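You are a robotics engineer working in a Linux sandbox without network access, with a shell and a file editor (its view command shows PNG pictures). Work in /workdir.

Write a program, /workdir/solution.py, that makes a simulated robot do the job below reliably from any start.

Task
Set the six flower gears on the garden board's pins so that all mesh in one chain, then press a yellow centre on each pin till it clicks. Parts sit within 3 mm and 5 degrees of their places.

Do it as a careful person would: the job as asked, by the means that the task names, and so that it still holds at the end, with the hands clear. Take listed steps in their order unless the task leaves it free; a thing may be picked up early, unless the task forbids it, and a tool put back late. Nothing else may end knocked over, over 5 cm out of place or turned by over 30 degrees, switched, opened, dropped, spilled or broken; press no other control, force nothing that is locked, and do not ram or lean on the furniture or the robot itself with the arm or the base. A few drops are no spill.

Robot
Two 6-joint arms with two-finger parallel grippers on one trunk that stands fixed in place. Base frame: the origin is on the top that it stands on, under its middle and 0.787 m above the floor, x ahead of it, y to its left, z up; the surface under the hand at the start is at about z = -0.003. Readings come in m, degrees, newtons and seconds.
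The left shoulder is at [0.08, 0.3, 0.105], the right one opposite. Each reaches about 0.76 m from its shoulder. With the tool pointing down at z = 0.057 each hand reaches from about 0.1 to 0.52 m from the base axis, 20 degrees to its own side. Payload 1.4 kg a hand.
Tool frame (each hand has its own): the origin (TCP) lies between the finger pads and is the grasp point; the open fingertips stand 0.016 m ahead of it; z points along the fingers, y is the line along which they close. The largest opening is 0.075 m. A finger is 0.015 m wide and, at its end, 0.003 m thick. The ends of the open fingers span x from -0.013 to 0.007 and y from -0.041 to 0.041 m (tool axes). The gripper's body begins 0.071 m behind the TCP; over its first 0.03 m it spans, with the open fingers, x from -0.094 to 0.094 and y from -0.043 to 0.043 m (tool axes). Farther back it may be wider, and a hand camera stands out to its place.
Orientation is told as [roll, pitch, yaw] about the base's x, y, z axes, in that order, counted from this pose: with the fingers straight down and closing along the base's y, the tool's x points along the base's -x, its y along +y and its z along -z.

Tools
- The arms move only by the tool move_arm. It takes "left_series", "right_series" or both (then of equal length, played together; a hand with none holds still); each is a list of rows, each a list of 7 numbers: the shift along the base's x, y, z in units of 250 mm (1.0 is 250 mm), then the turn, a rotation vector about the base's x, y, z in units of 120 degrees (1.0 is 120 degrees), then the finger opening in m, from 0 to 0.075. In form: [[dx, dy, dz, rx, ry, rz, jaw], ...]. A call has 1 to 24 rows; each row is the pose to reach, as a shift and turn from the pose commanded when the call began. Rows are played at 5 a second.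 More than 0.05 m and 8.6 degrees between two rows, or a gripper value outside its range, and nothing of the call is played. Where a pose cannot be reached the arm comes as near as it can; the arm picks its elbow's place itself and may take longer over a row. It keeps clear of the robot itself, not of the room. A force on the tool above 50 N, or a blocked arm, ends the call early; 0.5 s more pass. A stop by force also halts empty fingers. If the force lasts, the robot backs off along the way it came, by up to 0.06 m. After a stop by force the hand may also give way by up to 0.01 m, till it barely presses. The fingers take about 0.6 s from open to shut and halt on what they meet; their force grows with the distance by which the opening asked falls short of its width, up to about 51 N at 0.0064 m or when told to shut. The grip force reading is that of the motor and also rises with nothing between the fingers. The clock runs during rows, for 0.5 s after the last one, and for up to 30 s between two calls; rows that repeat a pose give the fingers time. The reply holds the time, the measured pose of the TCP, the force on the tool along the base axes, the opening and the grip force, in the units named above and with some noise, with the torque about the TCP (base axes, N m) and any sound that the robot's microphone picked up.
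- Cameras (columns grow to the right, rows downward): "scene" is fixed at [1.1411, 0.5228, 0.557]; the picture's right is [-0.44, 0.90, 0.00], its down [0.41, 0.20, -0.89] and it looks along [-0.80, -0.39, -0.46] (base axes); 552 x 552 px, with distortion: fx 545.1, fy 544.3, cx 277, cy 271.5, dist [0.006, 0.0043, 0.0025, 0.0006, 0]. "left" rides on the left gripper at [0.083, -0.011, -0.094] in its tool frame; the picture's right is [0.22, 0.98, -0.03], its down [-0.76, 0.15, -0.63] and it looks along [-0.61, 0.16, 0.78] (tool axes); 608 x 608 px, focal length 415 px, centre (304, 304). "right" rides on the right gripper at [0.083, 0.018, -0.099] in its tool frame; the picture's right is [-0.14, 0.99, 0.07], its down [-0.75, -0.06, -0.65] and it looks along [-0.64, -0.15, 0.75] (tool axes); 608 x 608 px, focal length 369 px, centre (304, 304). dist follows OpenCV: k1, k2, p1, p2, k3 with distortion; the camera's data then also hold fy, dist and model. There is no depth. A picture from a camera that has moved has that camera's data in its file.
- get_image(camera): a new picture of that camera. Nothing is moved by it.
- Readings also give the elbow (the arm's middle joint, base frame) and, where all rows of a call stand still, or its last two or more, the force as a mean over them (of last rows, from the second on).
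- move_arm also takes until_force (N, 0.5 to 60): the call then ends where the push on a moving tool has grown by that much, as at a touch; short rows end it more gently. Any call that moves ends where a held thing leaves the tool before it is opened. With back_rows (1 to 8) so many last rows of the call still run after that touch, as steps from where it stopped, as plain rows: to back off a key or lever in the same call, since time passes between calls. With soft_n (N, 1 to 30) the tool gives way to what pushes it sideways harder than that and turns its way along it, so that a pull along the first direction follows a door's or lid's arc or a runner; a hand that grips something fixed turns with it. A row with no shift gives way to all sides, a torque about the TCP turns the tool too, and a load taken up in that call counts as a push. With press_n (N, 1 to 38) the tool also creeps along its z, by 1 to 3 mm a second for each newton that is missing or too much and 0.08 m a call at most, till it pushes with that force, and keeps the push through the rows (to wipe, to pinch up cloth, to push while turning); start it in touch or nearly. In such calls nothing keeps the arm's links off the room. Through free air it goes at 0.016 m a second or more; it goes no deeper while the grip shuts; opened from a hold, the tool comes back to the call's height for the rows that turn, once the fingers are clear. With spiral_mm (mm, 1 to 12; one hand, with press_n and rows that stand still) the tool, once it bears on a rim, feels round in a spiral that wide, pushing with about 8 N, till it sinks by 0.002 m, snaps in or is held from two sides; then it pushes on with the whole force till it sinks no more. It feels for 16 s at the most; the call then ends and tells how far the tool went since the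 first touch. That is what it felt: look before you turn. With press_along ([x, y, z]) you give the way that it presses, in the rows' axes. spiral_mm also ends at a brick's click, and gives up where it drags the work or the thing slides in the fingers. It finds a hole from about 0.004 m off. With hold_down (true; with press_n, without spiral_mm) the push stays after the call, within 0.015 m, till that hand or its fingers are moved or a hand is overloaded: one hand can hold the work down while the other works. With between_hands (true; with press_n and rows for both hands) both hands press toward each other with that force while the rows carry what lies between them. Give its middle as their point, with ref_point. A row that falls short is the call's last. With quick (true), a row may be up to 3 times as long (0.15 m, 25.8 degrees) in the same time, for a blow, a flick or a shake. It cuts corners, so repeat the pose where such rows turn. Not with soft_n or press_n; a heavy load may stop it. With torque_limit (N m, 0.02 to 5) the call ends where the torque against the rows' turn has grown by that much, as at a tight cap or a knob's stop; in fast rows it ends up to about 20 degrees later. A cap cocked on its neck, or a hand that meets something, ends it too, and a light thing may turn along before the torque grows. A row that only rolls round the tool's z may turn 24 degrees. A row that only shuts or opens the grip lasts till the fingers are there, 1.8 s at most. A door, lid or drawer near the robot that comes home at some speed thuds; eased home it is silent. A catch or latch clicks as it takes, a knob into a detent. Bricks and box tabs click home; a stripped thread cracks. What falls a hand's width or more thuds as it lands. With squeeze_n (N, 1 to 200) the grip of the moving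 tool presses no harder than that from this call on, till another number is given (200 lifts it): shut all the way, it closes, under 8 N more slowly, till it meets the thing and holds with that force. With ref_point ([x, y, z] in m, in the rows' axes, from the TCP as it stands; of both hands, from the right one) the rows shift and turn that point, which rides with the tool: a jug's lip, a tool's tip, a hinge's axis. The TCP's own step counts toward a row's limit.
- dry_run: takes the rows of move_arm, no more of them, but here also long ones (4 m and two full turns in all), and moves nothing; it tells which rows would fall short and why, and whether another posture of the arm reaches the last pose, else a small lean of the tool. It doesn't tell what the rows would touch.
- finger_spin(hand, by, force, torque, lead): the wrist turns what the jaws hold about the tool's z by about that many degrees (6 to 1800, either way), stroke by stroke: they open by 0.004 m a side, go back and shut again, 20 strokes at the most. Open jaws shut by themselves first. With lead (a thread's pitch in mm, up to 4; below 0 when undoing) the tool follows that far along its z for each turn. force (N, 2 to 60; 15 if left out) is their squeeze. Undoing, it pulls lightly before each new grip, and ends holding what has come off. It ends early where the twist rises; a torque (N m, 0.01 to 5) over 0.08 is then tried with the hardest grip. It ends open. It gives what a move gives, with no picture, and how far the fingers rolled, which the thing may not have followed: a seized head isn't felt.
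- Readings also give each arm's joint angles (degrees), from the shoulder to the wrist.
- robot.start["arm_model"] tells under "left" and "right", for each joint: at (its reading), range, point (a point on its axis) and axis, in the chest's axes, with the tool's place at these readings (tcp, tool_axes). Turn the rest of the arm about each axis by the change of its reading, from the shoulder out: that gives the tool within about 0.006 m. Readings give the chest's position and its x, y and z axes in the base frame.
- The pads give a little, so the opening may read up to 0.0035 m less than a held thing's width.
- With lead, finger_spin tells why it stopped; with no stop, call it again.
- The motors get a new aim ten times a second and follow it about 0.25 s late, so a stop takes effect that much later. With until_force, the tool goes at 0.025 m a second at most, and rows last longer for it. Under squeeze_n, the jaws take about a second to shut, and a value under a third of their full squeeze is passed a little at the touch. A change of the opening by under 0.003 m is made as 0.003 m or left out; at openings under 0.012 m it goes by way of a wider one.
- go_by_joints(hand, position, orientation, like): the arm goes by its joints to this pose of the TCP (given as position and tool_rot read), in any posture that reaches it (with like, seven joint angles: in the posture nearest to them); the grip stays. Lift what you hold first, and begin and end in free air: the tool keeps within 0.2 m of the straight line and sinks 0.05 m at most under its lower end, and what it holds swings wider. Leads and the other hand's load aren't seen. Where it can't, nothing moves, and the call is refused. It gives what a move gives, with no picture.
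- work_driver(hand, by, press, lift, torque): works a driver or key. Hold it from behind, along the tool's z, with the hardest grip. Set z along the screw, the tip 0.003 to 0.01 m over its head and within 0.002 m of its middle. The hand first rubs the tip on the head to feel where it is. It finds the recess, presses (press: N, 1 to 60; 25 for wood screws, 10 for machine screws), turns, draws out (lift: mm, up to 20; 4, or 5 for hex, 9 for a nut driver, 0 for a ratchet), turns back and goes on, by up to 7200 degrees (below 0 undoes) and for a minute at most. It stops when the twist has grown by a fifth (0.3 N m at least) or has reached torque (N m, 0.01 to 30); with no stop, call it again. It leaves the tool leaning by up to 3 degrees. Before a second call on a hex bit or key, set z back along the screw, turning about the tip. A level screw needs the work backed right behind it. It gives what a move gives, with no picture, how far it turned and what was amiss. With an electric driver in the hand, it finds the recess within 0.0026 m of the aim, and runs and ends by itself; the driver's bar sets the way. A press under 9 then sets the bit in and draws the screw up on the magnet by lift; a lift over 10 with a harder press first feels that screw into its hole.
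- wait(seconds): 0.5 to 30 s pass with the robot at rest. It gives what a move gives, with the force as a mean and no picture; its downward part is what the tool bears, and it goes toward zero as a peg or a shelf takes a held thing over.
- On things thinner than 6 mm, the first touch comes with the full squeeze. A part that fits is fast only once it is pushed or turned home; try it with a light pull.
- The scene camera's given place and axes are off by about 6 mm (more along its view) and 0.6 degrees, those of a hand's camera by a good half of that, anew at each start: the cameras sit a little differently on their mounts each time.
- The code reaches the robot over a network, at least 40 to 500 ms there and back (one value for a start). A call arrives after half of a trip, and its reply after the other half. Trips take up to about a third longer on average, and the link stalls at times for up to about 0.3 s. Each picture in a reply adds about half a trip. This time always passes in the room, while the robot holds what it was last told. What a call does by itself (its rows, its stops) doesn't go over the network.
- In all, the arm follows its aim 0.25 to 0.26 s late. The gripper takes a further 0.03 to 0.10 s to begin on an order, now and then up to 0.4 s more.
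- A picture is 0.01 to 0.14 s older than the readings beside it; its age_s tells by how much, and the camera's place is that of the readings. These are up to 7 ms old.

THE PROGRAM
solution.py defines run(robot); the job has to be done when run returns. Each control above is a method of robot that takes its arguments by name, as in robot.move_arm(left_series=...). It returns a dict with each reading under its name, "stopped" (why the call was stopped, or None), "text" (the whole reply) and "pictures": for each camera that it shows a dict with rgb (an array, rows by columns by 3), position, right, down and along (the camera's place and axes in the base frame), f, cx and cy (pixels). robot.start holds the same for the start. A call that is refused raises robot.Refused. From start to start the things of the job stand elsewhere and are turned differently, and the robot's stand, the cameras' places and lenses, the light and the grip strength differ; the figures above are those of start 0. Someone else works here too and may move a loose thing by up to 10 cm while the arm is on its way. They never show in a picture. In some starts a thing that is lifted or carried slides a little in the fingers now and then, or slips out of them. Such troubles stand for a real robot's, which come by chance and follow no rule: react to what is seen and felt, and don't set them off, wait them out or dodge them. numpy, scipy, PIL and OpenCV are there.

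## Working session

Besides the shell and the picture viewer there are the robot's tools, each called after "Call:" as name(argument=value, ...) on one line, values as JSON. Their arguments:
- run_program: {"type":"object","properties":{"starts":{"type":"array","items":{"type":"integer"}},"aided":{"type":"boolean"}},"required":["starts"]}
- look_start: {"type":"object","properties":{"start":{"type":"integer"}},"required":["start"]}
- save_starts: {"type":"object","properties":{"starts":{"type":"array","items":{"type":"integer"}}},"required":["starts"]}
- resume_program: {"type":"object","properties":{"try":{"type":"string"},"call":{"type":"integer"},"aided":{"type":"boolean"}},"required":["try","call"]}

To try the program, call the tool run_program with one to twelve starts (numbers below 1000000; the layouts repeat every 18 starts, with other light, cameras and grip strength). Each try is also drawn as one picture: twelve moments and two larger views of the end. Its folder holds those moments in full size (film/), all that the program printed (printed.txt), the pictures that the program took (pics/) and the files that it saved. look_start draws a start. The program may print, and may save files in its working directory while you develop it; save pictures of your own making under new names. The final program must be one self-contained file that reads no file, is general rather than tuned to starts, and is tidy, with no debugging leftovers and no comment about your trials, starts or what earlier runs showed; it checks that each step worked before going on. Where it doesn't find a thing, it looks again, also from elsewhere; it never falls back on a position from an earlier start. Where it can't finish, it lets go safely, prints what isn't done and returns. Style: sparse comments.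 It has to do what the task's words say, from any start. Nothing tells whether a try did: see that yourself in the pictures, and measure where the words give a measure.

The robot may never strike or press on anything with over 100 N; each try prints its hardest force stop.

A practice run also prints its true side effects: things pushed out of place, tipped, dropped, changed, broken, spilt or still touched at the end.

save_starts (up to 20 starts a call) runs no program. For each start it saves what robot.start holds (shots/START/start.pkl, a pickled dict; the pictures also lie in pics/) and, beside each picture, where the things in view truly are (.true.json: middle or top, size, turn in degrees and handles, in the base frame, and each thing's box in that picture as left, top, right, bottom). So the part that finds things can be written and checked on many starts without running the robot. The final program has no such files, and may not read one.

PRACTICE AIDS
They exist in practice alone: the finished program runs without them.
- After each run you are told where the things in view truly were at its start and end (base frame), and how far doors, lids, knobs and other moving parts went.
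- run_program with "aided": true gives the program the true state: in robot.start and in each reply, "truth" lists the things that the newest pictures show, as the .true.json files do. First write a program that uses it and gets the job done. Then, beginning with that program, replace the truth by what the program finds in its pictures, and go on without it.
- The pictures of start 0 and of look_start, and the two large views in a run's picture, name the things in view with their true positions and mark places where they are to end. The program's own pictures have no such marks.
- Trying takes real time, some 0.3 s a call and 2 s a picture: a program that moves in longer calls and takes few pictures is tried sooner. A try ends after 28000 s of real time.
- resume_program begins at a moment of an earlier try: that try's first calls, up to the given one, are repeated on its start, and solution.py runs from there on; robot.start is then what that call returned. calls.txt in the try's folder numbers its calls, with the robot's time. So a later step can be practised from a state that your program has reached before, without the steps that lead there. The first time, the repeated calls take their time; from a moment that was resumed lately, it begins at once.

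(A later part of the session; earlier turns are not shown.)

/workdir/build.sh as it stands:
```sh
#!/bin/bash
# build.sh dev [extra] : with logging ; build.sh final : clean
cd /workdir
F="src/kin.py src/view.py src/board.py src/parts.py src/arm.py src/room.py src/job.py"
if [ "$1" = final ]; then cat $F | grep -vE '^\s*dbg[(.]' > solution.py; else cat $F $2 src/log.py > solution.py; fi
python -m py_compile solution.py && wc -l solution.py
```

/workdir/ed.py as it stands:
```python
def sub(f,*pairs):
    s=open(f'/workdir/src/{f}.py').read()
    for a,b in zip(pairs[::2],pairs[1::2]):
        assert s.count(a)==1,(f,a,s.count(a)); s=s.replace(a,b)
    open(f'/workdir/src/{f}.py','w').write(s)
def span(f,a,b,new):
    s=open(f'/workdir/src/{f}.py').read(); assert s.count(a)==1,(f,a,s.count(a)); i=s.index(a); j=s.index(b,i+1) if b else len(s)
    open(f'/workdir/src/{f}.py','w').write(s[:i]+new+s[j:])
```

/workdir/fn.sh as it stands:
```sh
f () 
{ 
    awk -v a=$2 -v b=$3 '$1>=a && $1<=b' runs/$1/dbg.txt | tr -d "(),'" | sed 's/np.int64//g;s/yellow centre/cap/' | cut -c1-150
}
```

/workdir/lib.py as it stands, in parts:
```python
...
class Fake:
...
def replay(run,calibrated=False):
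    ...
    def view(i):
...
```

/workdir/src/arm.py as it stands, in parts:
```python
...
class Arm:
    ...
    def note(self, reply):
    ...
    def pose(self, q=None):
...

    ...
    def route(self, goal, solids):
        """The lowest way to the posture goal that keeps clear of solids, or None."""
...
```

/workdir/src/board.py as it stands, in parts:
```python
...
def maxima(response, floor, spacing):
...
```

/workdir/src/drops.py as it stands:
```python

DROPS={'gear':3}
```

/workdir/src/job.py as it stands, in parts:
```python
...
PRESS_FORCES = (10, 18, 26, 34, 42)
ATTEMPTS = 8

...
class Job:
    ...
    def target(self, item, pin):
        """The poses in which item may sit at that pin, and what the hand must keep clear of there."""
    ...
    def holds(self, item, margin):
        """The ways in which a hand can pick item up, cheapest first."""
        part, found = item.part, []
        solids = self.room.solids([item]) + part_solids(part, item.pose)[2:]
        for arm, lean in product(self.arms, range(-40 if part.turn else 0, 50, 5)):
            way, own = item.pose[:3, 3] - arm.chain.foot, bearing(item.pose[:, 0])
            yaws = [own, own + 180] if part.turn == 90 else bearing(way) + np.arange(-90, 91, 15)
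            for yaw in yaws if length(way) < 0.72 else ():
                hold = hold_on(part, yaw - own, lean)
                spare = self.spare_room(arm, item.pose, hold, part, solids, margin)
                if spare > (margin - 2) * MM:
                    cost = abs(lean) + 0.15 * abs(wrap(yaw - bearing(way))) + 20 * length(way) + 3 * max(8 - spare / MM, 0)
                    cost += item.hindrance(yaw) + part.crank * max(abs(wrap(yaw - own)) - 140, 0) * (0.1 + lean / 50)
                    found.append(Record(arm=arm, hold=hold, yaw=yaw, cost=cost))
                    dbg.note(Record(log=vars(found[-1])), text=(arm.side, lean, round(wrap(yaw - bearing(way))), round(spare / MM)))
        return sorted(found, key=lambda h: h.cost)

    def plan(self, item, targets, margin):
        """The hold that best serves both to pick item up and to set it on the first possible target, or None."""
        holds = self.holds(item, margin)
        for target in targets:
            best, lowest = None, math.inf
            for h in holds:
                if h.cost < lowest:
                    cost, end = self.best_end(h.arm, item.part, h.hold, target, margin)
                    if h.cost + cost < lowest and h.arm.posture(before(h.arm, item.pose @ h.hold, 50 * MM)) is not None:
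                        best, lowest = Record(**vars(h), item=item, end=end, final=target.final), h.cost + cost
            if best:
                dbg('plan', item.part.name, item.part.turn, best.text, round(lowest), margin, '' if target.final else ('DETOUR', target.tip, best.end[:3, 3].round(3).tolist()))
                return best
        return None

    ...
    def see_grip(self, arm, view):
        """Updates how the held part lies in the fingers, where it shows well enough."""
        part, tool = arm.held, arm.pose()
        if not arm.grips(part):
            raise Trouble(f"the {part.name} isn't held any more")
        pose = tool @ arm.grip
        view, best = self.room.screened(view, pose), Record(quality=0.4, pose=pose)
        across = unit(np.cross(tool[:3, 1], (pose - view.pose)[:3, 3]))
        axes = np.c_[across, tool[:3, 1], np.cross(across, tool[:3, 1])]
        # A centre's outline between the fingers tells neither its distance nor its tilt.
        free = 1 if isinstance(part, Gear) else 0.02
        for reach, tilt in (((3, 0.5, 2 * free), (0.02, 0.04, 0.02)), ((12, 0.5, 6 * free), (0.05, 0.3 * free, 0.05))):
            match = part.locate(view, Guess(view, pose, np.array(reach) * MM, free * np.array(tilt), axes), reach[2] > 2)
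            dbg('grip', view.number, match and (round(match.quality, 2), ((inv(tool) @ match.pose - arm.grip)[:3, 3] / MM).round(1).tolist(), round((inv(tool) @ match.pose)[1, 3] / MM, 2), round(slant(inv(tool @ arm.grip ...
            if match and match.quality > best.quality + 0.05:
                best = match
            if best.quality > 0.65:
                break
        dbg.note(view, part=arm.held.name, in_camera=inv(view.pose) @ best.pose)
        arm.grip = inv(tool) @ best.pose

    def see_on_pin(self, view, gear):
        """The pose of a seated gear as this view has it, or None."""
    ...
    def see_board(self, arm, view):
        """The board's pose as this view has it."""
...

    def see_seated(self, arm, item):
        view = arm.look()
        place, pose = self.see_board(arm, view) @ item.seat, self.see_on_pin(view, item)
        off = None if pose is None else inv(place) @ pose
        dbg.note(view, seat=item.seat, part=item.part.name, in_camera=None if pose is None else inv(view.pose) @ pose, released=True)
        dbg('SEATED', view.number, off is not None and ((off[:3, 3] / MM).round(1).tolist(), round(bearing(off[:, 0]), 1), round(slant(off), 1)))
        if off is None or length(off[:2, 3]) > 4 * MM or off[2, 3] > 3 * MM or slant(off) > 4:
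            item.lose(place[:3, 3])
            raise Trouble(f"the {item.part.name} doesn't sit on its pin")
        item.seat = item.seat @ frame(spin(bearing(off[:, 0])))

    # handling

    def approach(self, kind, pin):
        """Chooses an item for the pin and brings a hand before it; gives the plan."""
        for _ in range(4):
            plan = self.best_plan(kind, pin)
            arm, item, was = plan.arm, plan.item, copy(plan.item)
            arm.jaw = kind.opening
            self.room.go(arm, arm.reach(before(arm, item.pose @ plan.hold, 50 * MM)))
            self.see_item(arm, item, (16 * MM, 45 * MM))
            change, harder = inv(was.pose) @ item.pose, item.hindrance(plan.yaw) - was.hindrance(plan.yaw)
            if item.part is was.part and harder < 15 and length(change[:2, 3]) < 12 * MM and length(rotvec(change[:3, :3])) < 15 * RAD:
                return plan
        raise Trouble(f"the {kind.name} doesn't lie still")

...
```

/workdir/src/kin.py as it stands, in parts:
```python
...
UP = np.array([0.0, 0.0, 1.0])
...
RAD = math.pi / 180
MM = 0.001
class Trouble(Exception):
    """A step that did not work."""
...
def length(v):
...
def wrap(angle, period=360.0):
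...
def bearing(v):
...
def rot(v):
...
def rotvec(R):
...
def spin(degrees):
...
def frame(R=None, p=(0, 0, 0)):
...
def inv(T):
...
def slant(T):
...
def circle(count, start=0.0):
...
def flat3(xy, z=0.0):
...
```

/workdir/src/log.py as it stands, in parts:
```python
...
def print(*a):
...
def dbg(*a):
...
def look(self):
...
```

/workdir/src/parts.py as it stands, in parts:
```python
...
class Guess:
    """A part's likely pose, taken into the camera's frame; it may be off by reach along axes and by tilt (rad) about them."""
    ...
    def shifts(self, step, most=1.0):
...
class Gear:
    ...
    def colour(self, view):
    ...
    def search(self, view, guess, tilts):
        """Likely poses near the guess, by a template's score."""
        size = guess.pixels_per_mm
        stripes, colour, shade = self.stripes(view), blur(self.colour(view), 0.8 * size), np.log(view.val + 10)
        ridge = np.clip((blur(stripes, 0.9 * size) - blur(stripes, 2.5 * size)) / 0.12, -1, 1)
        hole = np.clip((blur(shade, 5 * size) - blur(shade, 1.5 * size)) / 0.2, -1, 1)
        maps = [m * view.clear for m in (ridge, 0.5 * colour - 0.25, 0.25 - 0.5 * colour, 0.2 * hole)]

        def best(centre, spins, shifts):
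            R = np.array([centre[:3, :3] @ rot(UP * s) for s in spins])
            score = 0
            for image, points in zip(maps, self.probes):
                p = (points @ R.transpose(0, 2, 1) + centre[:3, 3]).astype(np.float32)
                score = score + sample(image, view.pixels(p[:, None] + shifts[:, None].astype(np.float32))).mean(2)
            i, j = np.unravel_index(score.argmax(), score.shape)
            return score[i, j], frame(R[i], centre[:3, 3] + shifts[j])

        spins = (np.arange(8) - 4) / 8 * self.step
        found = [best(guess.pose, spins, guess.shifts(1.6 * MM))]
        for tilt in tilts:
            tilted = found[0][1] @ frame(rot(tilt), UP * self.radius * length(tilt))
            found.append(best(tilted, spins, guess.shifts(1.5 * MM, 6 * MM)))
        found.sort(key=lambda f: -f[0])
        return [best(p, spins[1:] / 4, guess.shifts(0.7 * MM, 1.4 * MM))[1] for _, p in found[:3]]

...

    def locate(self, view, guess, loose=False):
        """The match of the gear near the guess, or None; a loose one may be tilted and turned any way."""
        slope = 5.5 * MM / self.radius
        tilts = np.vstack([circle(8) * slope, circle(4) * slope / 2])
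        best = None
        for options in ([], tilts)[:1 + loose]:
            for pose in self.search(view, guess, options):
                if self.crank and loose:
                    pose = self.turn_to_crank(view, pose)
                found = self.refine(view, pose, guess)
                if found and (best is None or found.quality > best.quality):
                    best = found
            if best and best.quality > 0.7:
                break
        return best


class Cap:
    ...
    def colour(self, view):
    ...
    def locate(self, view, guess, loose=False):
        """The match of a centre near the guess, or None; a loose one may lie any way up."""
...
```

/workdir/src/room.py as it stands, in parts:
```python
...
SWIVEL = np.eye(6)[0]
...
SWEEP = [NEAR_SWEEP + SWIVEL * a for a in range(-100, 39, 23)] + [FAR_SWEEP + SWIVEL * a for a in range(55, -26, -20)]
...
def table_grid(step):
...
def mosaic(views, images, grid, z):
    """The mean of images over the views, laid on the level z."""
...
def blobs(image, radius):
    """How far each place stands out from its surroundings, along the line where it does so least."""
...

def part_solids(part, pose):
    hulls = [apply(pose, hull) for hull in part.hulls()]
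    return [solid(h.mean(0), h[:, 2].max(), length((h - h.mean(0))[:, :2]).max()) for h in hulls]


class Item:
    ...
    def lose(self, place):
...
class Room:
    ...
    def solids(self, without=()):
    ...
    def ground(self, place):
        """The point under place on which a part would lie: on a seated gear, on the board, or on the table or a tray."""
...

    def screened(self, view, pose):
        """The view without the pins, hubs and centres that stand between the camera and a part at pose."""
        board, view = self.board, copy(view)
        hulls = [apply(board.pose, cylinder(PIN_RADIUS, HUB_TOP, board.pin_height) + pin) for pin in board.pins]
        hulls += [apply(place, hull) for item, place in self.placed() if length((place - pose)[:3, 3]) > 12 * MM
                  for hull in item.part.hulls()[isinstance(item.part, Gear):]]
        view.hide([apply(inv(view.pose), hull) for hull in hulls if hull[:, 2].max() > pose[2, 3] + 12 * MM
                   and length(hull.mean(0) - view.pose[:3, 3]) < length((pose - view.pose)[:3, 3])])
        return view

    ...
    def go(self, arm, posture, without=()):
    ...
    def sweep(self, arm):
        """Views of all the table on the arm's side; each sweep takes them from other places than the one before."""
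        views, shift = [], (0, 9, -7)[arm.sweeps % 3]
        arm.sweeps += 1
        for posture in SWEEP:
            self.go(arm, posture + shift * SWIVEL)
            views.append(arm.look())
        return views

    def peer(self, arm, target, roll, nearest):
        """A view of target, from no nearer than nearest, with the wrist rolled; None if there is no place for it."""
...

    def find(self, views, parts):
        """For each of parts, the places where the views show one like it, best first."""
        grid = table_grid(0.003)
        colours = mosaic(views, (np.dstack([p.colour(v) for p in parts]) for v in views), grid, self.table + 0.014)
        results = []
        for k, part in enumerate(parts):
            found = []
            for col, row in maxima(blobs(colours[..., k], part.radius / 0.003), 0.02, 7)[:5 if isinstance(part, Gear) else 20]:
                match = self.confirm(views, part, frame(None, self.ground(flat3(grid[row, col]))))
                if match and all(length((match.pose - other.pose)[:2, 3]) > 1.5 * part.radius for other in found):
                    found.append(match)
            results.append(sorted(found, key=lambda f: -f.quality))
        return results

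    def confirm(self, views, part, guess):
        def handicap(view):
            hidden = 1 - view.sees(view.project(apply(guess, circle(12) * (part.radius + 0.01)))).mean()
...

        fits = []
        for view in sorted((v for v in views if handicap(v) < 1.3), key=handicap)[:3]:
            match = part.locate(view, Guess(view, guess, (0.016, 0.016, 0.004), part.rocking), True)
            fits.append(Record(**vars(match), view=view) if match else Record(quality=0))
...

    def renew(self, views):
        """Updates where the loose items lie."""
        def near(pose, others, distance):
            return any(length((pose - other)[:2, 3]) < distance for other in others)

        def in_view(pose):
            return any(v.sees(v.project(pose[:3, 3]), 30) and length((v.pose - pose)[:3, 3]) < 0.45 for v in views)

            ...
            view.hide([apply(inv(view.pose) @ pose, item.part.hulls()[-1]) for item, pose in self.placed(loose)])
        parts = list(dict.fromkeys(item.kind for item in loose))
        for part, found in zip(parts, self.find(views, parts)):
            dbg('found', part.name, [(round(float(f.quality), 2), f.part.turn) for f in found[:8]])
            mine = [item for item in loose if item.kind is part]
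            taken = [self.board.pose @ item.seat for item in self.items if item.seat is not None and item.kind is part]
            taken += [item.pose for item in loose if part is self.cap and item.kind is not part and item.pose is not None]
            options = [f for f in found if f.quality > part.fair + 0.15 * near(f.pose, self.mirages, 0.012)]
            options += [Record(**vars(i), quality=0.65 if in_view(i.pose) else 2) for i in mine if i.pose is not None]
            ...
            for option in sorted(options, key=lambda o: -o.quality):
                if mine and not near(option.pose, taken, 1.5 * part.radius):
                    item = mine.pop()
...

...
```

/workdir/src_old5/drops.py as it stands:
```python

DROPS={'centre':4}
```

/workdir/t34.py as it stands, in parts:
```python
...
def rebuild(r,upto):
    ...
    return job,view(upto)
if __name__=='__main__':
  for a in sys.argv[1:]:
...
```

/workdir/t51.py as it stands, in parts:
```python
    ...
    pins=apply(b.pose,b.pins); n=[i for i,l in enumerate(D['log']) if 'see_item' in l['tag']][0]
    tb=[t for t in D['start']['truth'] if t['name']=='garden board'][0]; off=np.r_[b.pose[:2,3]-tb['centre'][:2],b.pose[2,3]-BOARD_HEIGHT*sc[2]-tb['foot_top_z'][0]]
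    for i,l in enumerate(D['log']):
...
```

View /workdir/v/a.png

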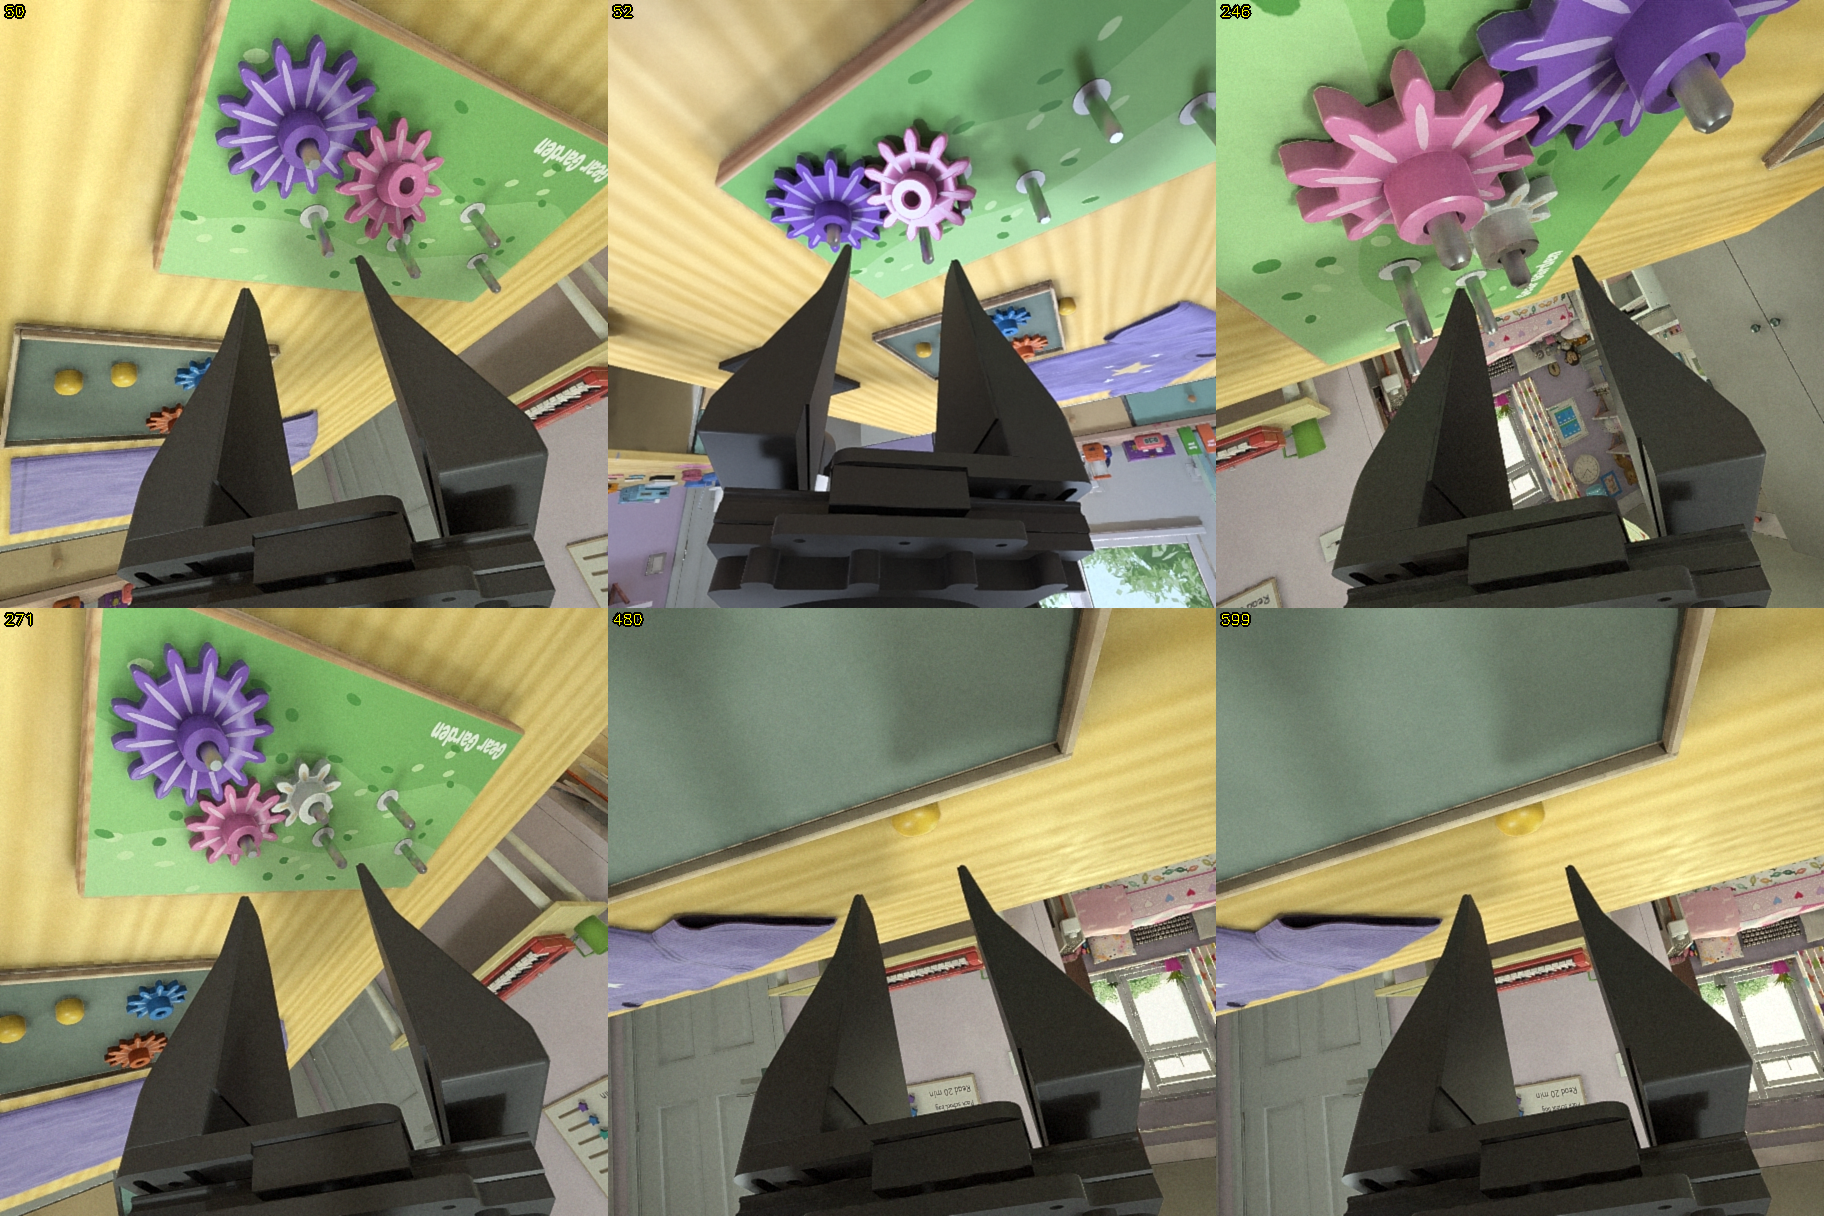

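```bash
cd /workdir && . ./fn.sh; f 024_start114 594 602 | grep grip; cat > t54.py <<'EOF'
from t34 import *
# t54.py run colour view... : the search for a gear, replayed
def probe(r,name,ids):
    job,v=rebuild(r,ids[0]); room=job.room; D,arms,view=replay(r,True); V=[view(i) for i in ids]
    part=[g for g in room.gears if g.name.startswith(name)][0]; room.items=[i for i in room.items if i.part is not part]
    t=[t for v in V for t in v.log['truth'] if t['name'].startswith(name+' fl')][0]; c=np.array(t['centre']); print(c,t.get('tilt'),t['foot_top_z'],'ground',room.ground(c))
    grid=table_grid(0.003); col=mosaic(V,(part.colour(v) for v in V),grid,room.table+0.014); b=blobs(col[...,0],part.radius/.003); M=maxima(b,0.02,7); P=grid[M[:,1],M[:,0]]
    for k in np.nonzero(length(P-c[:2])<0.04)[0][:3]:
        m=room.confirm(V,part,frame(None,room.ground(flat3(P[k])))); print(' rank',k,((P[k]-c[:2])/MM).round(),m and m.quality)
    for v in V:
        m=part.locate(v,Guess(v,frame(None,room.ground(c)),(.016,.016,.004),part.rocking),True); print('  view',v.number,m and (round(m.quality,2),round(slant(m.pose)),m.pose[:3,3]*1000))
if __name__=='__main__': probe(sys.argv[1],sys.argv[2],list(map(int,sys.argv[3:])))
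EOF
python t54.py 024_start114 pink 49 50 51 52; python t54.py 024_start114 white 270 271 272 273
```

```text
594 1354 grip 242 0.73 [-0.0 0.0 0.0] 0.04 0.1 21.8
596 1357 grip 243 0.69 [0.3 0.0 -0.3] 0.05 0.1 21.8
598 1360 grip 244 None 21.8
598 1360 grip 244 0.49 [3.8 1.0 -4.4] 1.07 14.9 21.8
602 1366 grip 245 0.24 [-1.5 1.1 -0.2] 2.17 4.1 22.0
602 1366 grip 245 0.35 [6.9 0.9 4.8] 1.98 12.4 22.0
[ 0.41 -0.03  0.04] 30 [0.009, 0.071] ground [ 0.41 -0.03  0.02]
 rank 3 [ 13. -20.] None
  view 49 (np.float64(0.17), 5, array([413.04, -41.29,  14.59]))
  view 50 (np.float64(0.22), 6, array([420.11, -27.33,  19.55]))
  view 51 (np.float64(0.25), 3, array([396.38, -43.03,  19.68]))
  view 52 (np.float64(0.33), 22, array([407.2 , -34.61,  22.04]))
[ 0.43 -0.05  0.03] 0 [0.017, 0.038] ground [ 0.43 -0.05  0.02]
 rank 44 [9. 3.] 0.852134654752408
 rank 133 [ -6. -30.] None
  view 270 (np.float64(0.85), 0, array([431.8 , -45.11,  15.31]))
  view 271 (np.float64(0.86), 0, array([431.74, -45.84,  16.71]))
  view 272 (np.float64(0.78), 1, array([432.7 , -44.67,  15.96]))
  view 273 (np.float64(0.7), 0, array([431.06, -47.69,  14.36]))
```

```bash
cd /workdir && cat > e7.py <<'EOF'
from ed import *
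span('room','    def find(self, views, parts):','    def confirm','''    def find(self, views, part, hints):
        """The places where the views show such a part, best first; hints are where one was lost."""
        grid, found, single = table_grid(0.003), [], isinstance(part, Gear)
        colour = mosaic(views, (part.colour(view) for view in views), grid, self.table + 0.014)[..., 0]
        distance = np.min([length(grid - view.pose[:2, 3]) for view in views], axis=0)
        spots = maxima(blobs(colour, part.radius / 0.003) / (1 + (distance / 0.4) ** 4), 0.02, 7)
        for place in hints + [grid[row, col] for col, row in spots[:5 if single and not hints else 20]]:
            match = self.confirm(views, part, frame(None, self.ground(flat3(place))), 1 + bool(hints))
            if match and all(length((match.pose - other.pose)[:2, 3]) > 1.5 * part.radius for other in found):
                found.append(match)
            if match and single and match.quality > 0.6:
                return [match]
        return sorted(found, key=lambda f: -f.quality)

''')
sub('room','def confirm(self, views, part, guess):','def confirm(self, views, part, guess, loose):','part.rocking), True)','part.rocking), loose)',
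'''        parts = list(dict.fromkeys(item.kind for item in loose))
        for part, found in zip(parts, self.find(views, parts)):
            dbg('found', part.name, [(round(float(f.quality), 2), f.part.turn) for f in found[:8]])
            mine = [item for item in loose if item.kind is part]
''','''        for part in dict.fromkeys(item.kind for item in loose):
            mine = [item for item in loose if item.kind is part]
            found = self.find(views, part, [i.last_place for i in mine if i.pose is None and i.last_place is not None])
            dbg('found', part.name, [(round(float(f.quality), 2), f.part.turn) for f in found[:8]])
''','''        def near(pose, others, distance):
            return any(length((pose - other)[:2, 3]) < distance for other in others)

''','','''part.fair + 0.15 * near(f.pose, self.mirages, 0.012)]''','''part.fair + 0.05 * count_near(f.pose, self.mirages, 0.012)]''',
'not near(option.pose','not count_near(option.pose',
'''def part_solids(part, pose):''','''def count_near(pose, others, distance):
    return sum(length((pose - other)[:2, 3]) < distance for other in others)


def part_solids(part, pose):''',
'''        for posture in SWEEP:
            self.go(arm, posture + shift * SWIVEL)
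            views.append(arm.look())
''','''        for posture in SWEEP + shift * SWIVEL:
            if arm.route(posture, self.solids()):
                self.go(arm, posture)
                views.append(arm.look())
''','''    def screened(self, view, pose):''','''    def hides(self, item, yaw):
        """Whether item may not show to a camera that comes in low, facing yaw."""
        return count_near(item.pose, self.mirages, 0.012) or any(abs(wrap(wall + 90 - yaw)) < 60 for wall in item.walls)

    def screened(self, view, pose):''')
sub('parts','''        found = [best(guess.pose, spins, guess.shifts(1.6 * MM))]
        for tilt in tilts:
            tilted = found[0][1] @ frame(rot(tilt), UP * self.radius * length(tilt))
            found.append(best(tilted, spins, guess.shifts(1.5 * MM, 6 * MM)))
''','''        found = [best(guess.pose, spins, guess.shifts(1.6 * MM))]
        for tilt in tilts:
            level, reach = (found[0][1], 6 * MM) if length(tilt) < 0.3 else (guess.pose, 16 * MM)
            found.append(best(level @ frame(rot(tilt), UP * self.radius * length(tilt)), spins, guess.shifts(1.6 * MM, reach)))
''','''    def locate(self, view, guess, loose=False):
        """The match of the gear near the guess, or None; a loose one may be tilted and turned any way."""
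        slope = 5.5 * MM / self.radius
        tilts = np.vstack([circle(8) * slope, circle(4) * slope / 2])
        best = None
        for options in ([], tilts)[:1 + loose]:
''','''    def locate(self, view, guess, loose=0):
        """The match of the gear near the guess, or None; it may lie on a rim if loose is 1, or on anything if it is 2."""
        slope = 5.5 * MM / self.radius
        on_rim, steep = np.vstack([circle(8) * slope, circle(4) * slope / 2]), np.vstack([circle(9) * 0.35, circle(12) * 0.55])
        best = None
        for options in ([], on_rim, steep)[:1 + loose]:
''','def locate(self, view, guess, loose=False):','def locate(self, view, guess, loose=0):')
sub('job','''                    found.append(Record(arm=arm, hold=hold, yaw=yaw, cost=cost))
''','''                    blind = lean > 20 and self.room.hides(item, yaw)
                    found.append(Record(arm=arm, hold=hold, yaw=yaw, lean=lean, cost=cost, blind=blind))
''','if h.cost < lowest:','if h.cost < lowest and not (h.blind and target.final):',
'''            if item.part is was.part and harder < 15 and length(change[:2, 3]) < 12 * MM and length(rotvec(change[:3, :3])) < 15 * RAD:
''','''            moved = item.part is not was.part or length(change[:2, 3]) > 12 * MM or length(rotvec(change[:3, :3])) > 15 * RAD
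            if not (moved or harder > 15 or (plan.final and plan.lean > 20 and self.room.hides(item, plan.yaw))):
''','ATTEMPTS = 8','ATTEMPTS = 12')
span('job','    def see_seated(self','    # handling','''    def see_seated(self, arm, item):
        place, off = self.room.board.pose @ item.seat, None
        for roll in (None, 0, 80, -80):
            view = arm.look() if roll is None else self.room.peer(arm, place[:3, 3], roll, 0.22)
            if view:
                place, pose = self.see_board(arm, view) @ item.seat, self.see_on_pin(view, item)
                off = None if pose is None else inv(place) @ pose
                dbg.note(view, seat=item.seat, part=item.part.name, in_camera=None if pose is None else inv(view.pose) @ pose, released=True)
                dbg('SEATED', view.number, off is not None and ((off[:3, 3] / MM).round(1).tolist(), round(bearing(off[:, 0]), 1), round(slant(off), 1)))
            if off is not None:
                break
        if off is None or length(off[:2, 3]) > 4 * MM or off[2, 3] > 3 * MM or slant(off) > 4:
            item.lose(place[:3, 3])
            raise Trouble(f"the {item.part.name} doesn't sit on its pin")
        item.seat = item.seat @ frame(spin(bearing(off[:, 0])))

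''')
EOF
python e7.py; cat > t54.py <<'EOF'
from t34 import *
# t54.py run colour view... : the search for a gear, replayed
def probe(r,name,ids):
    job,v=rebuild(r,ids[0]); room=job.room; D,arms,view=replay(r,True); V=[view(i) for i in ids]
    part=[g for g in room.gears if g.name.startswith(name)][0]; room.items=[i for i in room.items if i.part is not part]
    t=[t for v in V for t in v.log['truth'] if t['name'].startswith(name+' fl')][0]; c=np.array(t['centre']); print(c,t.get('tilt'),t['foot_top_z'],'ground',room.ground(c))
    cf=room.confirm
    def confirm(V,part,g,l):
        m=cf(V,part,g,l); print(' ',((g[:3,3]-c)/MM).round(),m and (round(m.quality,2),round(slant(m.pose)))); return m
    room.confirm=confirm; t=time.time(); room.find(V,part,[c+.1]); print(time.time()-t)
if __name__=='__main__': probe(sys.argv[1],sys.argv[2],list(map(int,sys.argv[3:])))
EOF
python t54.py 024_start114 pink 49 50 51 52; python t54.py 024_start114 white 270 271 272 273
```

```text
[ 0.41 -0.03  0.04] 30 [0.009, 0.071] ground [ 0.41 -0.03  0.02]
  [100. 100. -48.] None
  [  1. 364. -48.] None
  [-26. 379. -48.] None
  [ 25. 421. -48.] None
  [ 13. -17. -25.] (np.float64(0.73), 30)
2.0996947288513184
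[ 0.43 -0.05  0.03] 0 [0.017, 0.038] ground [ 0.43 -0.05  0.02]
  [100. 100. -35.] (np.float64(0.45), 35)
  [ -69. -297.  -35.] None
  [  6. 243. -35.] None
  [411. 273. -35.] None
  [  -6. -228.  -35.] (np.float64(0.38), 31)
  [ -69. -222.  -35.] (np.float64(0.38), 32)
  [-159. -207.  -35.] (np.float64(0.31), 13)
  [  42. -444.  -35.] None
  [-90. -96. -12.] (np.float64(0.51), 26)
  [216. 534. -35.] None
  [-12. 318. -35.] None
  [-105.  228.  -35.] None
  [168.  75. -12.] (np.float64(0.32), 31)
  [114.  63. -12.] (np.float64(0.36), 35)
  [417. 369. -35.] None
  [  9.   3. -12.] (np.float64(0.85), 0)
11.513846397399902
```

```bash
cd /workdir && cat > e7.py <<'EOF'
from ed import *
sub('job','''        for reach, tilt in (((3, 0.5, 2 * free), (0.02, 0.04, 0.02)), ((12, 0.5, 6 * free), (0.05, 0.3 * free, 0.05))):
''','''        near, far = ((3, 0.5, 2 * free), (0.02, 0.04, 0.02), 0.45), ((12, 0.5, 6 * free), (0.05, 0.3 * free, 0.05), 0.55)
        for reach, tilt, enough in (near, far):
''','if match and match.quality > best.quality + 0.05:','if match and match.quality > max(enough, best.quality + 0.05):','Record(quality=0.4, pose=pose)','Record(quality=0, pose=pose)')
EOF
python e7.py; echo "
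DROPS={'centre':3}" > src/drops.py; ./build.sh dev src/drops.py; python t37.py 024_start114 | cut -c1-200
```

```text
2044 solution.py
calibrate 21 0.533
calibrate 21 0.53
pins ('purple', 'pink', 'white', 'orange', 'blue', 'red') 0.125 38 1.046 [1.045, 1.045, 1.026]
found purple gear [(0.78, 0)]
found pink gear [(0.64, 0)]
found white gear [(0.79, 0)]
found orange gear [(0.71, 0)]
found blue gear [(0.74, 0)]
found red gear [(0.73, 0)]
found yellow centre [(0.98, 0), (0.96, 0), (0.96, 0), (0.94, 0), (0.91, 0), (0.64, 0), (0.48, 0), (0.43, 90)]
clutter [[0.33, -0.85, 0.17, 0.0, 0.03], [0.46, -0.83, 0.22, 0.02, 0.06], [0.63, -0.83, 0.2, 0.02, 0.03], [0.84, -0.28, 0.17, 0.0, 0.0], [0.81, -0.08, 0.14, 0.02, 0.01], [-0.05, 0.25, 0.1, 0.02, 0.0],
[[0.468, -0.33, -0.011], [0.273, -0.319, -0.008], [0.328, -0.319, -0.009], [0.333, 0.228, -0.008], [0.299, 0.215, -0.006], [0.295, 0.176, -0.005]] cpu 29.409983895 MB 676.436
```

Call:
run_program(starts=[114,117,118,119,120,121,16], aided=true)

```text
start 114: the program ran to its end; ended at 802 s after 431 calls; force stops 0; side effects: none; picture: runs/025_start114/film.png
truly, at the start (base frame, m): garden board middle [0.46, -0.055, 0.02], turned -177.0 degrees; red flower gear middle [0.415, 0.358, 0.018], turned -151.0 degrees; blue flower gear middle [0.395, -0.314, 0.006], turned -11.0 degrees; orange flower gear middle [0.394, -0.421, 0.006], turned -20.0 degrees; white flower gear middle [0.479, 0.242, 0.012], turned -146.0 degrees; pink flower gear middle [0.277, 0.311, 0.006], turned -111.0 degrees; purple flower gear middle [0.289, -0.41, 0.006], turned 91.0 degrees; flower centre middle [0.331, 0.228, 0.004], turned 130.0 degrees; flower centre middle [0.294, 0.176, 0.004], turned 137.0 degrees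; flower centre middle [0.298, 0.215, 0.004], turned -73.0 degrees; flower centre middle [0.327, -0.321, 0.004], turned -32.0 degrees; flower centre middle [0.467, -0.33, -0.001], turned 146.0 degrees; flower centre middle [0.272, -0.321, 0.004], turned -51.0 degrees; activity tray middle [0.357, 0.278, -0.003], turned -69.0 degrees; activity tray middle [0.339, -0.367, -0.003], turned -94.0 degrees; folded pyjama top middle [0.62, 0.132, -0.181]
truly, at the end (base frame, m): garden board middle [0.46, -0.055, 0.02], turned -177.0 degrees; red flower gear middle [0.564, -0.081, 0.034], turned 139.0 degrees; blue flower gear middle [0.51, -0.04, 0.027], turned 23.0 degrees; orange flower gear middle [0.469, -0.081, 0.027], turned 18.0 degrees; white flower gear middle [0.43, -0.046, 0.027], turned 116.0 degrees; pink flower gear middle [0.391, -0.077, 0.027], turned -166.0 degrees; purple flower gear middle [0.351, -0.025, 0.027], turned 166.0 degrees; flower centre middle [0.351, -0.025, 0.048], turned 103.0 degrees; flower centre middle [0.51, -0.04, 0.048], turned -145.0 degrees; flower centre middle [0.564, -0.081, 0.048], turned -153.0 degrees; flower centre middle [0.469, -0.081, 0.048], turned -78.0 degrees; flower centre middle [0.391, -0.077, 0.048], turned 178.0 degrees; flower centre middle [0.43, -0.046, 0.048], turned -18.0 degrees; activity tray middle [0.341, -0.365, -0.003], turned -93.0 degrees; activity tray middle [0.357, 0.278, -0.003], turned -69.0 degrees; purple pyjama top middle [0.484, -0.718, -0.007], its own corners (two of the hem, then the upper outer ends) [[0.227, -0.532, -0.008], [0.222, -0.896, -0.007], [0.607, -0.994, -0.007], [0.615, -0.445, -0.007]], the middle of its top edge [0.708, -0.721, -0.008], 100% lying open
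The yellow centre has slipped out of the fingers.
The yellow centre has slipped out of the fingers.
The yellow centre has slipped out of the fingers.

start 117: the program ran to its end; ended at 1207 s after 596 calls; force stops 0; side effects: none; picture: runs/025_start117/film.png
truly, at the start (base frame, m): garden board middle [0.432, 0.104, 0.027], turned -11.0 degrees; red flower gear middle [0.445, 0.47, 0.02], turned 163.0 degrees; blue flower gear middle [0.311, 0.542, 0.013], turned -59.0 degrees; orange flower gear middle [0.386, -0.223, 0.013], turned -27.0 degrees; white flower gear middle [0.416, 0.363, 0.013], turned -122.0 degrees; pink flower gear middle [0.412, -0.108, 0.013], turned -125.0 degrees; purple flower gear middle [0.293, -0.188, 0.013], turned 150.0 degrees; flower centre middle [0.348, 0.428, 0.011], turned -37.0 degrees; flower centre middle [0.273, 0.409, 0.011], turned 53.0 degrees; flower centre middle [0.269, 0.473, 0.011], turned 30.0 degrees; flower centre middle [0.304, -0.127, 0.011], turned -168.0 degrees; flower centre middle [0.345, -0.149, 0.011], turned 140.0 degrees; flower centre middle [0.334, -0.086, 0.011], turned -123.0 degrees; activity tray middle [0.336, -0.158, 0.004], turned -101.0 degrees; activity tray middle [0.366, 0.461, 0.004], turned -104.0 degrees; purple pyjama top middle [0.456, -0.54, 0.0], its own corners (two of the hem, then the upper outer ends) [[0.202, -0.35, -0.001], [0.191, -0.714, 0.0], [0.574, -0.818, 0.0], [0.591, -0.269, 0.0]], the middle of its top edge [0.68, -0.547, -0.001], 100% lying open
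truly, at the end (base frame, m): garden board middle [0.432, 0.104, 0.027], turned -11.0 degrees; red flower gear middle [0.342, 0.152, 0.04], turned 130.0 degrees; blue flower gear middle [0.383, 0.102, 0.033], turned -105.0 degrees; orange flower gear middle [0.43, 0.13, 0.033], turned 38.0 degrees; white flower gear middle [0.458, 0.088, 0.033], turned -131.0 degrees; pink flower gear middle [0.501, 0.106, 0.033], turned -93.0 degrees; purple flower gear middle [0.526, 0.05, 0.033], turned 173.0 degrees; flower centre middle [0.526, 0.05, 0.053], turned -93.0 degrees; flower centre middle [0.458, 0.088, 0.053], turned -5.0 degrees; flower centre middle [0.501, 0.107, 0.053], turned 20.0 degrees; flower centre middle [0.383, 0.102, 0.053], turned -143.0 degrees; flower centre middle [0.43, 0.13, 0.053], turned -127.0 degrees; flower centre middle [0.287, -0.173, 0.013], turned -170.0 degrees; activity tray middle [0.366, 0.461, 0.004], turned -104.0 degrees; seeds tin middle [0.15, 0.57, 0.054], turned 67.0 degrees; purple pyjama top middle [0.456, -0.54, 0.0], its own corners (two of the hem, then the upper outer ends) [[0.202, -0.35, -0.001], [0.191, -0.714, 0.0], [0.574, -0.818, 0.0], [0.591, -0.269, 0.0]], the middle of its top edge [0.68, -0.547, -0.001], 100% lying open
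The yellow centre has slipped out of the fingers.
The yellow centre has slipped out of the fingers.
The yellow centre has slipped out of the fingers.
Not done: 1 of the centres are not on their pins.

start 118: the program ran to its end; ended at 736 s after 425 calls; force stops 0; side effects: none; picture: runs/025_start118/film.png
truly, at the start (base frame, m): garden board middle [0.449, 0.168, 0.023], turned -171.0 degrees; red flower gear middle [0.269, -0.2, 0.016], turned -58.0 degrees; blue flower gear middle [0.381, -0.091, 0.01], turned -3.0 degrees; orange flower gear middle [0.381, -0.206, 0.01], turned 17.0 degrees; white flower gear middle [0.479, 0.328, 0.014], turned 110.0 degrees; pink flower gear middle [0.358, 0.526, 0.01], turned 130.0 degrees; purple flower gear middle [0.482, 0.476, 0.01], turned 85.0 degrees; flower centre middle [0.351, 0.429, 0.008], turned 97.0 degrees; flower centre middle [0.422, 0.389, 0.008], turned -27.0 degrees; flower centre middle [0.299, 0.385, 0.008], turned 116.0 degrees; flower centre middle [0.344, -0.136, 0.008], turned 157.0 degrees; flower centre middle [0.258, -0.127, 0.008], turned 150.0 degrees; flower centre middle [0.253, -0.048, 0.008], turned 160.0 degrees; activity tray middle [0.423, 0.448, 0.0], turned -103.0 degrees; activity tray middle [0.318, -0.164, 0.0], turned -98.0 degrees; purple pyjama top middle [0.381, -0.576, -0.003], its own corners (two of the hem, then the upper outer ends) [[0.156, -0.352, -0.004], [0.094, -0.711, -0.003], [0.46, -0.868, -0.003], [0.553, -0.327, -0.003]], the middle of its top edge [0.602, -0.614, -0.004], 100% lying open
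truly, at the end (base frame, m): garden board middle [0.449, 0.168, 0.023], turned -171.0 degrees; red flower gear middle [0.548, 0.155, 0.036], turned -10.0 degrees; blue flower gear middle [0.494, 0.187, 0.029], turned 95.0 degrees; orange flower gear middle [0.461, 0.145, 0.029], turned 58.0 degrees; white flower gear middle [0.421, 0.173, 0.029], turned 118.0 degrees; pink flower gear middle [0.388, 0.141, 0.029], turned 72.0 degrees; purple flower gear middle [0.345, 0.184, 0.029], turned 42.0 degrees; flower centre middle [0.549, 0.155, 0.049], turned -90.0 degrees; flower centre middle [0.494, 0.187, 0.049], turned -52.0 degrees; flower centre middle [0.461, 0.145, 0.049], turned 112.0 degrees; flower centre middle [0.388, 0.141, 0.049], turned -178.0 degrees; flower centre middle [0.421, 0.173, 0.049], turned -170.0 degrees; flower centre middle [0.345, 0.185, 0.049], turned -129.0 degrees; activity tray middle [0.422, 0.448, 0.0], turned -103.0 degrees; purple pyjama top middle [0.381, -0.576, -0.003], its own corners (two of the hem, then the upper outer ends) [[0.156, -0.352, -0.004], [0.094, -0.711, -0.003], [0.46, -0.868, -0.003], [0.553, -0.327, -0.003]], the middle of its top edge [0.602, -0.614, -0.004], 100% lying open; activity tray middle [0.317, -0.164, 0.0], turned -98.0 degrees
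The yellow centre has slipped out of the fingers.
The yellow centre has slipped out of the fingers.
The yellow centre has slipped out of the fingers.

start 119: the program ran to its end; ended at 2436 s after 1083 calls; force stops 0; side effects: none; picture: runs/025_start119/film.png
truly, at the start (base frame, m): garden board middle [0.44, -0.002, 0.024], turned -150.0 degrees; red flower gear middle [0.397, 0.347, 0.018], turned -179.0 degrees; blue flower gear middle [0.501, -0.197, 0.019], turned -76.0 degrees; orange flower gear middle [0.473, -0.37, 0.012], turned -10.0 degrees; white flower gear middle [0.393, 0.235, 0.012], turned -21.0 degrees; pink flower gear middle [0.243, 0.371, 0.012], turned 159.0 degrees; purple flower gear middle [0.355, -0.378, 0.012], turned 101.0 degrees; flower centre middle [0.261, 0.255, 0.01], turned 9.0 degrees; flower centre middle [0.471, 0.161, 0.004], turned -78.0 degrees; flower centre middle [0.32, 0.454, 0.004], turned -93.0 degrees; flower centre middle [0.409, -0.265, 0.01], turned 2.0 degrees; flower centre middle [0.396, -0.221, 0.01], turned 101.0 degrees; flower centre middle [0.339, -0.218, 0.01], turned -15.0 degrees; activity tray middle [0.403, -0.32, 0.003], turned -84.0 degrees; activity tray middle [0.334, 0.302, 0.003], turned -84.0 degrees; paint bottle middle [0.589, -0.12, 0.072], turned 107.0 degrees
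truly, at the end (base frame, m): garden board middle [0.44, -0.002, 0.024], turned -150.0 degrees; red flower gear middle [0.542, 0.022, 0.036], turned 124.0 degrees; blue flower gear middle [0.476, 0.033, 0.03], turned -63.0 degrees; orange flower gear middle [0.459, -0.02, 0.03], turned 49.0 degrees; white flower gear middle [0.41, -0.007, 0.03], turned -88.0 degrees; pink flower gear middle [0.39, -0.05, 0.03], turned 62.0 degrees; purple flower gear middle [0.332, -0.024, 0.03], turned 163.0 degrees; flower centre middle [0.41, -0.007, 0.049], turned -33.0 degrees; flower centre middle [0.459, -0.02, 0.049], turned -62.0 degrees; flower centre middle [0.332, -0.024, 0.049], turned -169.0 degrees; flower centre middle [0.39, -0.051, 0.049], turned 16.0 degrees; flower centre middle [0.477, 0.033, 0.049], turned -130.0 degrees; flower centre middle [0.212, -0.051, 0.007], turned 170.0 degrees; shampoo bottle middle [0.134, -0.477, 0.082], turned -130.0 degrees; activity tray middle [0.334, 0.302, 0.003], turned -84.0 degrees; activity tray middle [0.403, -0.32, 0.003], turned -84.0 degrees
The yellow centre has slipped out of the fingers.
The yellow centre has slipped out of the fingers.
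The yellow centre has slipped out of the fingers.
Not done: 1 of the centres are not on their pins.

start 120: the program ran to its end; ended at 1676 s after 853 calls; force stops 0; side effects: none; picture: runs/025_start120/film.png
truly, at the start (base frame, m): garden board middle [0.265, 0.125, 0.02], turned -85.0 degrees; red flower gear middle [0.312, 0.499, 0.013], turned -100.0 degrees; blue flower gear middle [0.334, -0.15, 0.007], turned 165.0 degrees; orange flower gear middle [0.36, -0.26, 0.007], turned -8.0 degrees; white flower gear middle [0.337, 0.349, 0.011], turned 72.0 degrees; pink flower gear middle [0.182, 0.496, 0.007], turned 52.0 degrees; purple flower gear middle [0.247, -0.27, 0.007], turned 103.0 degrees; flower centre middle [0.381, 0.598, 0.0], turned -144.0 degrees; flower centre middle [0.225, 0.448, 0.005], turned -19.0 degrees; flower centre middle [0.252, 0.347, 0.005], turned -91.0 degrees; flower centre middle [0.263, -0.162, 0.005], turned -102.0 degrees; flower centre middle [0.387, -0.04, 0.0], turned 26.0 degrees; flower centre middle [0.242, -0.062, 0.0], turned 2.0 degrees; activity tray middle [0.292, -0.214, -0.002], turned -82.0 degrees; activity tray middle [0.255, 0.44, -0.002], turned -85.0 degrees; purple pyjama top middle [0.439, -0.56, -0.006], its own corners (two of the hem, then the upper outer ends) [[0.167, -0.396, -0.007], [0.192, -0.76, -0.005], [0.584, -0.825, -0.006], [0.547, -0.278, -0.006]], the middle of its top edge [0.662, -0.545, -0.007], 100% lying open
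truly, at the end (base frame, m): garden board middle [0.266, 0.126, 0.02], turned -85.0 degrees; red flower gear middle [0.287, 0.223, 0.032], turned -150.0 degrees; activity tray middle [0.255, 0.44, -0.002], turned -85.0 degrees; purple pyjama top middle [0.439, -0.56, -0.006], its own corners (two of the hem, then the upper outer ends) [[0.167, -0.396, -0.007], [0.192, -0.76, -0.005], [0.584, -0.825, -0.006], [0.547, -0.278, -0.006]], the middle of its top edge [0.662, -0.545, -0.007], 100% lying open; shampoo bottle middle [0.524, 0.58, 0.077], turned 160.0 degrees; activity tray middle [0.292, -0.214, -0.002], turned -82.0 degrees
The yellow centre has slipped out of the fingers.
The yellow centre has slipped out of the fingers.
The yellow centre has slipped out of the fingers.
Not done: 1 of the centres are not on their pins.

start 121: the program ran to its end; ended at 947 s after 530 calls; force stops 0; side effects: none; picture: runs/025_start121/film.png
truly, at the start (base frame, m): garden board middle [0.358, 0.031, 0.024], turned -162.0 degrees; red flower gear middle [0.356, 0.361, 0.017], turned -89.0 degrees; blue flower gear middle [0.425, -0.165, 0.01], turned -50.0 degrees; orange flower gear middle [0.397, -0.302, 0.01], turned -16.0 degrees; white flower gear middle [0.325, 0.279, 0.01], turned -92.0 degrees; pink flower gear middle [0.264, 0.409, 0.01], turned -117.0 degrees; purple flower gear middle [0.279, -0.296, 0.01], turned 95.0 degrees; flower centre middle [0.315, 0.53, 0.004], turned 34.0 degrees; flower centre middle [0.398, 0.282, 0.008], turned -93.0 degrees; flower centre middle [0.249, 0.317, 0.008], turned -27.0 degrees; flower centre middle [0.276, -0.203, 0.008], turned 97.0 degrees; flower centre middle [0.321, -0.17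, 0.008], turned -34.0 degrees; flower centre middle [0.273, -0.148, 0.008], turned 105.0 degrees; activity tray middle [0.333, -0.245, 0.001], turned -90.0 degrees; activity tray middle [0.318, 0.36, 0.001], turned -86.0 degrees; purple pyjama top middle [0.463, -0.606, -0.003], its own corners (two of the hem, then the upper outer ends) [[0.204, -0.423, -0.003], [0.203, -0.788, -0.002], [0.59, -0.88, -0.002], [0.591, -0.331, -0.002]], the middle of its top edge [0.687, -0.606, -0.003], 100% lying open
truly, at the end (base frame, m): garden board middle [0.358, 0.031, 0.024], turned -162.0 degrees; red flower gear middle [0.462, 0.034, 0.037], turned -42.0 degrees; blue flower gear middle [0.4, 0.058, 0.031], turned -44.0 degrees; orange flower gear middle [0.372, 0.009, 0.031], turned -20.0 degrees; white flower gear middle [0.327, 0.032, 0.031], turned 169.0 degrees; pink flower gear middle [0.298, -0.007, 0.031], turned -178.0 degrees; purple flower gear middle [0.247, 0.031, 0.031], turned 151.0 degrees; flower centre middle [0.4, 0.058, 0.051], turned -57.0 degrees; flower centre middle [0.373, 0.009, 0.051], turned 159.0 degrees; flower centre middle [0.327, 0.032, 0.051], turned -83.0 degrees; flower centre middle [0.298, -0.007, 0.051], turned 131.0 degrees; flower centre middle [0.462, 0.034, 0.051], turned 81.0 degrees; flower centre middle [0.247, 0.031, 0.051], turned 78.0 degrees; activity tray middle [0.318, 0.359, 0.001], turned -86.0 degrees; activity tray middle [0.333, -0.245, 0.001], turned -90.0 degrees; purple pyjama top middle [0.463, -0.606, -0.003], its own corners (two of the hem, then the upper outer ends) [[0.204, -0.423, -0.003], [0.203, -0.788, -0.002], [0.59, -0.88, -0.002], [0.591, -0.331, -0.002]], the middle of its top edge [0.687, -0.606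, -0.003], 100% lying open
The yellow centre has slipped out of the fingers.
The yellow centre has slipped out of the fingers.
The yellow centre has slipped out of the fingers.

start 16: the program ran to its end; ended at 692 s after 423 calls; force stops 0; side effects: none; picture: runs/025_start16/film.png
truly, at the start (base frame, m): garden board middle [0.397, 0.096, 0.027], turned -7.0 degrees; red flower gear middle [0.32, 0.405, 0.02], turned 111.0 degrees; blue flower gear middle [0.2, 0.393, 0.014], turned 79.0 degrees; orange flower gear middle [0.466, -0.316, 0.014], turned 136.0 degrees; white flower gear middle [0.365, 0.544, 0.008], turned 131.0 degrees; pink flower gear middle [0.429, -0.205, 0.014], turned 175.0 degrees; purple flower gear middle [0.367, -0.339, 0.014], turned 33.0 degrees; flower centre middle [0.335, 0.31, 0.012], turned 154.0 degrees; flower centre middle [0.289, 0.238, 0.006], turned -55.0 degrees; flower centre middle [0.269, 0.334, 0.012], turned 97.0 degrees; flower centre middle [0.308, -0.157, 0.006], turned -116.0 degrees; flower centre middle [0.539, -0.277, 0.006], turned -147.0 degrees; flower centre middle [0.372, -0.192, 0.012], turned 5.0 degrees; activity tray middle [0.396, -0.285, 0.004], turned -79.0 degrees; seeds tin middle [0.512, 0.398, 0.055], turned -50.0 degrees; activity tray middle [0.269, 0.366, 0.004], turned -76.0 degrees
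truly, at the end (base frame, m): garden board middle [0.397, 0.096, 0.027], turned -7.0 degrees; red flower gear middle [0.296, 0.141, 0.04], turned 107.0 degrees; blue flower gear middle [0.343, 0.09, 0.034], turned 14.0 degrees; orange flower gear middle [0.392, 0.123, 0.034], turned -147.0 degrees; white flower gear middle [0.425, 0.081, 0.034], turned 108.0 degrees; pink flower gear middle [0.47, 0.105, 0.034], turned -159.0 degrees; purple flower gear middle [0.501, 0.045, 0.034], turned 78.0 degrees; flower centre middle [0.47, 0.105, 0.054], turned 132.0 degrees; flower centre middle [0.343, 0.09, 0.054], turned 24.0 degrees; flower centre middle [0.296, 0.141, 0.054], turned 48.0 degrees; flower centre middle [0.502, 0.045, 0.054], turned -77.0 degrees; flower centre middle [0.425, 0.081, 0.054], turned -110.0 degrees; flower centre middle [0.392, 0.123, 0.054], turned -16.0 degrees; activity tray middle [0.269, 0.366, 0.004], turned -76.0 degrees; seeds tin middle [0.512, 0.398, 0.055], turned -50.0 degrees; activity tray middle [0.398, -0.285, 0.004], turned -79.0 degrees
The yellow centre has slipped out of the fingers.
The yellow centre has slipped out of the fingers.
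The yellow centre has slipped out of the fingers.
```

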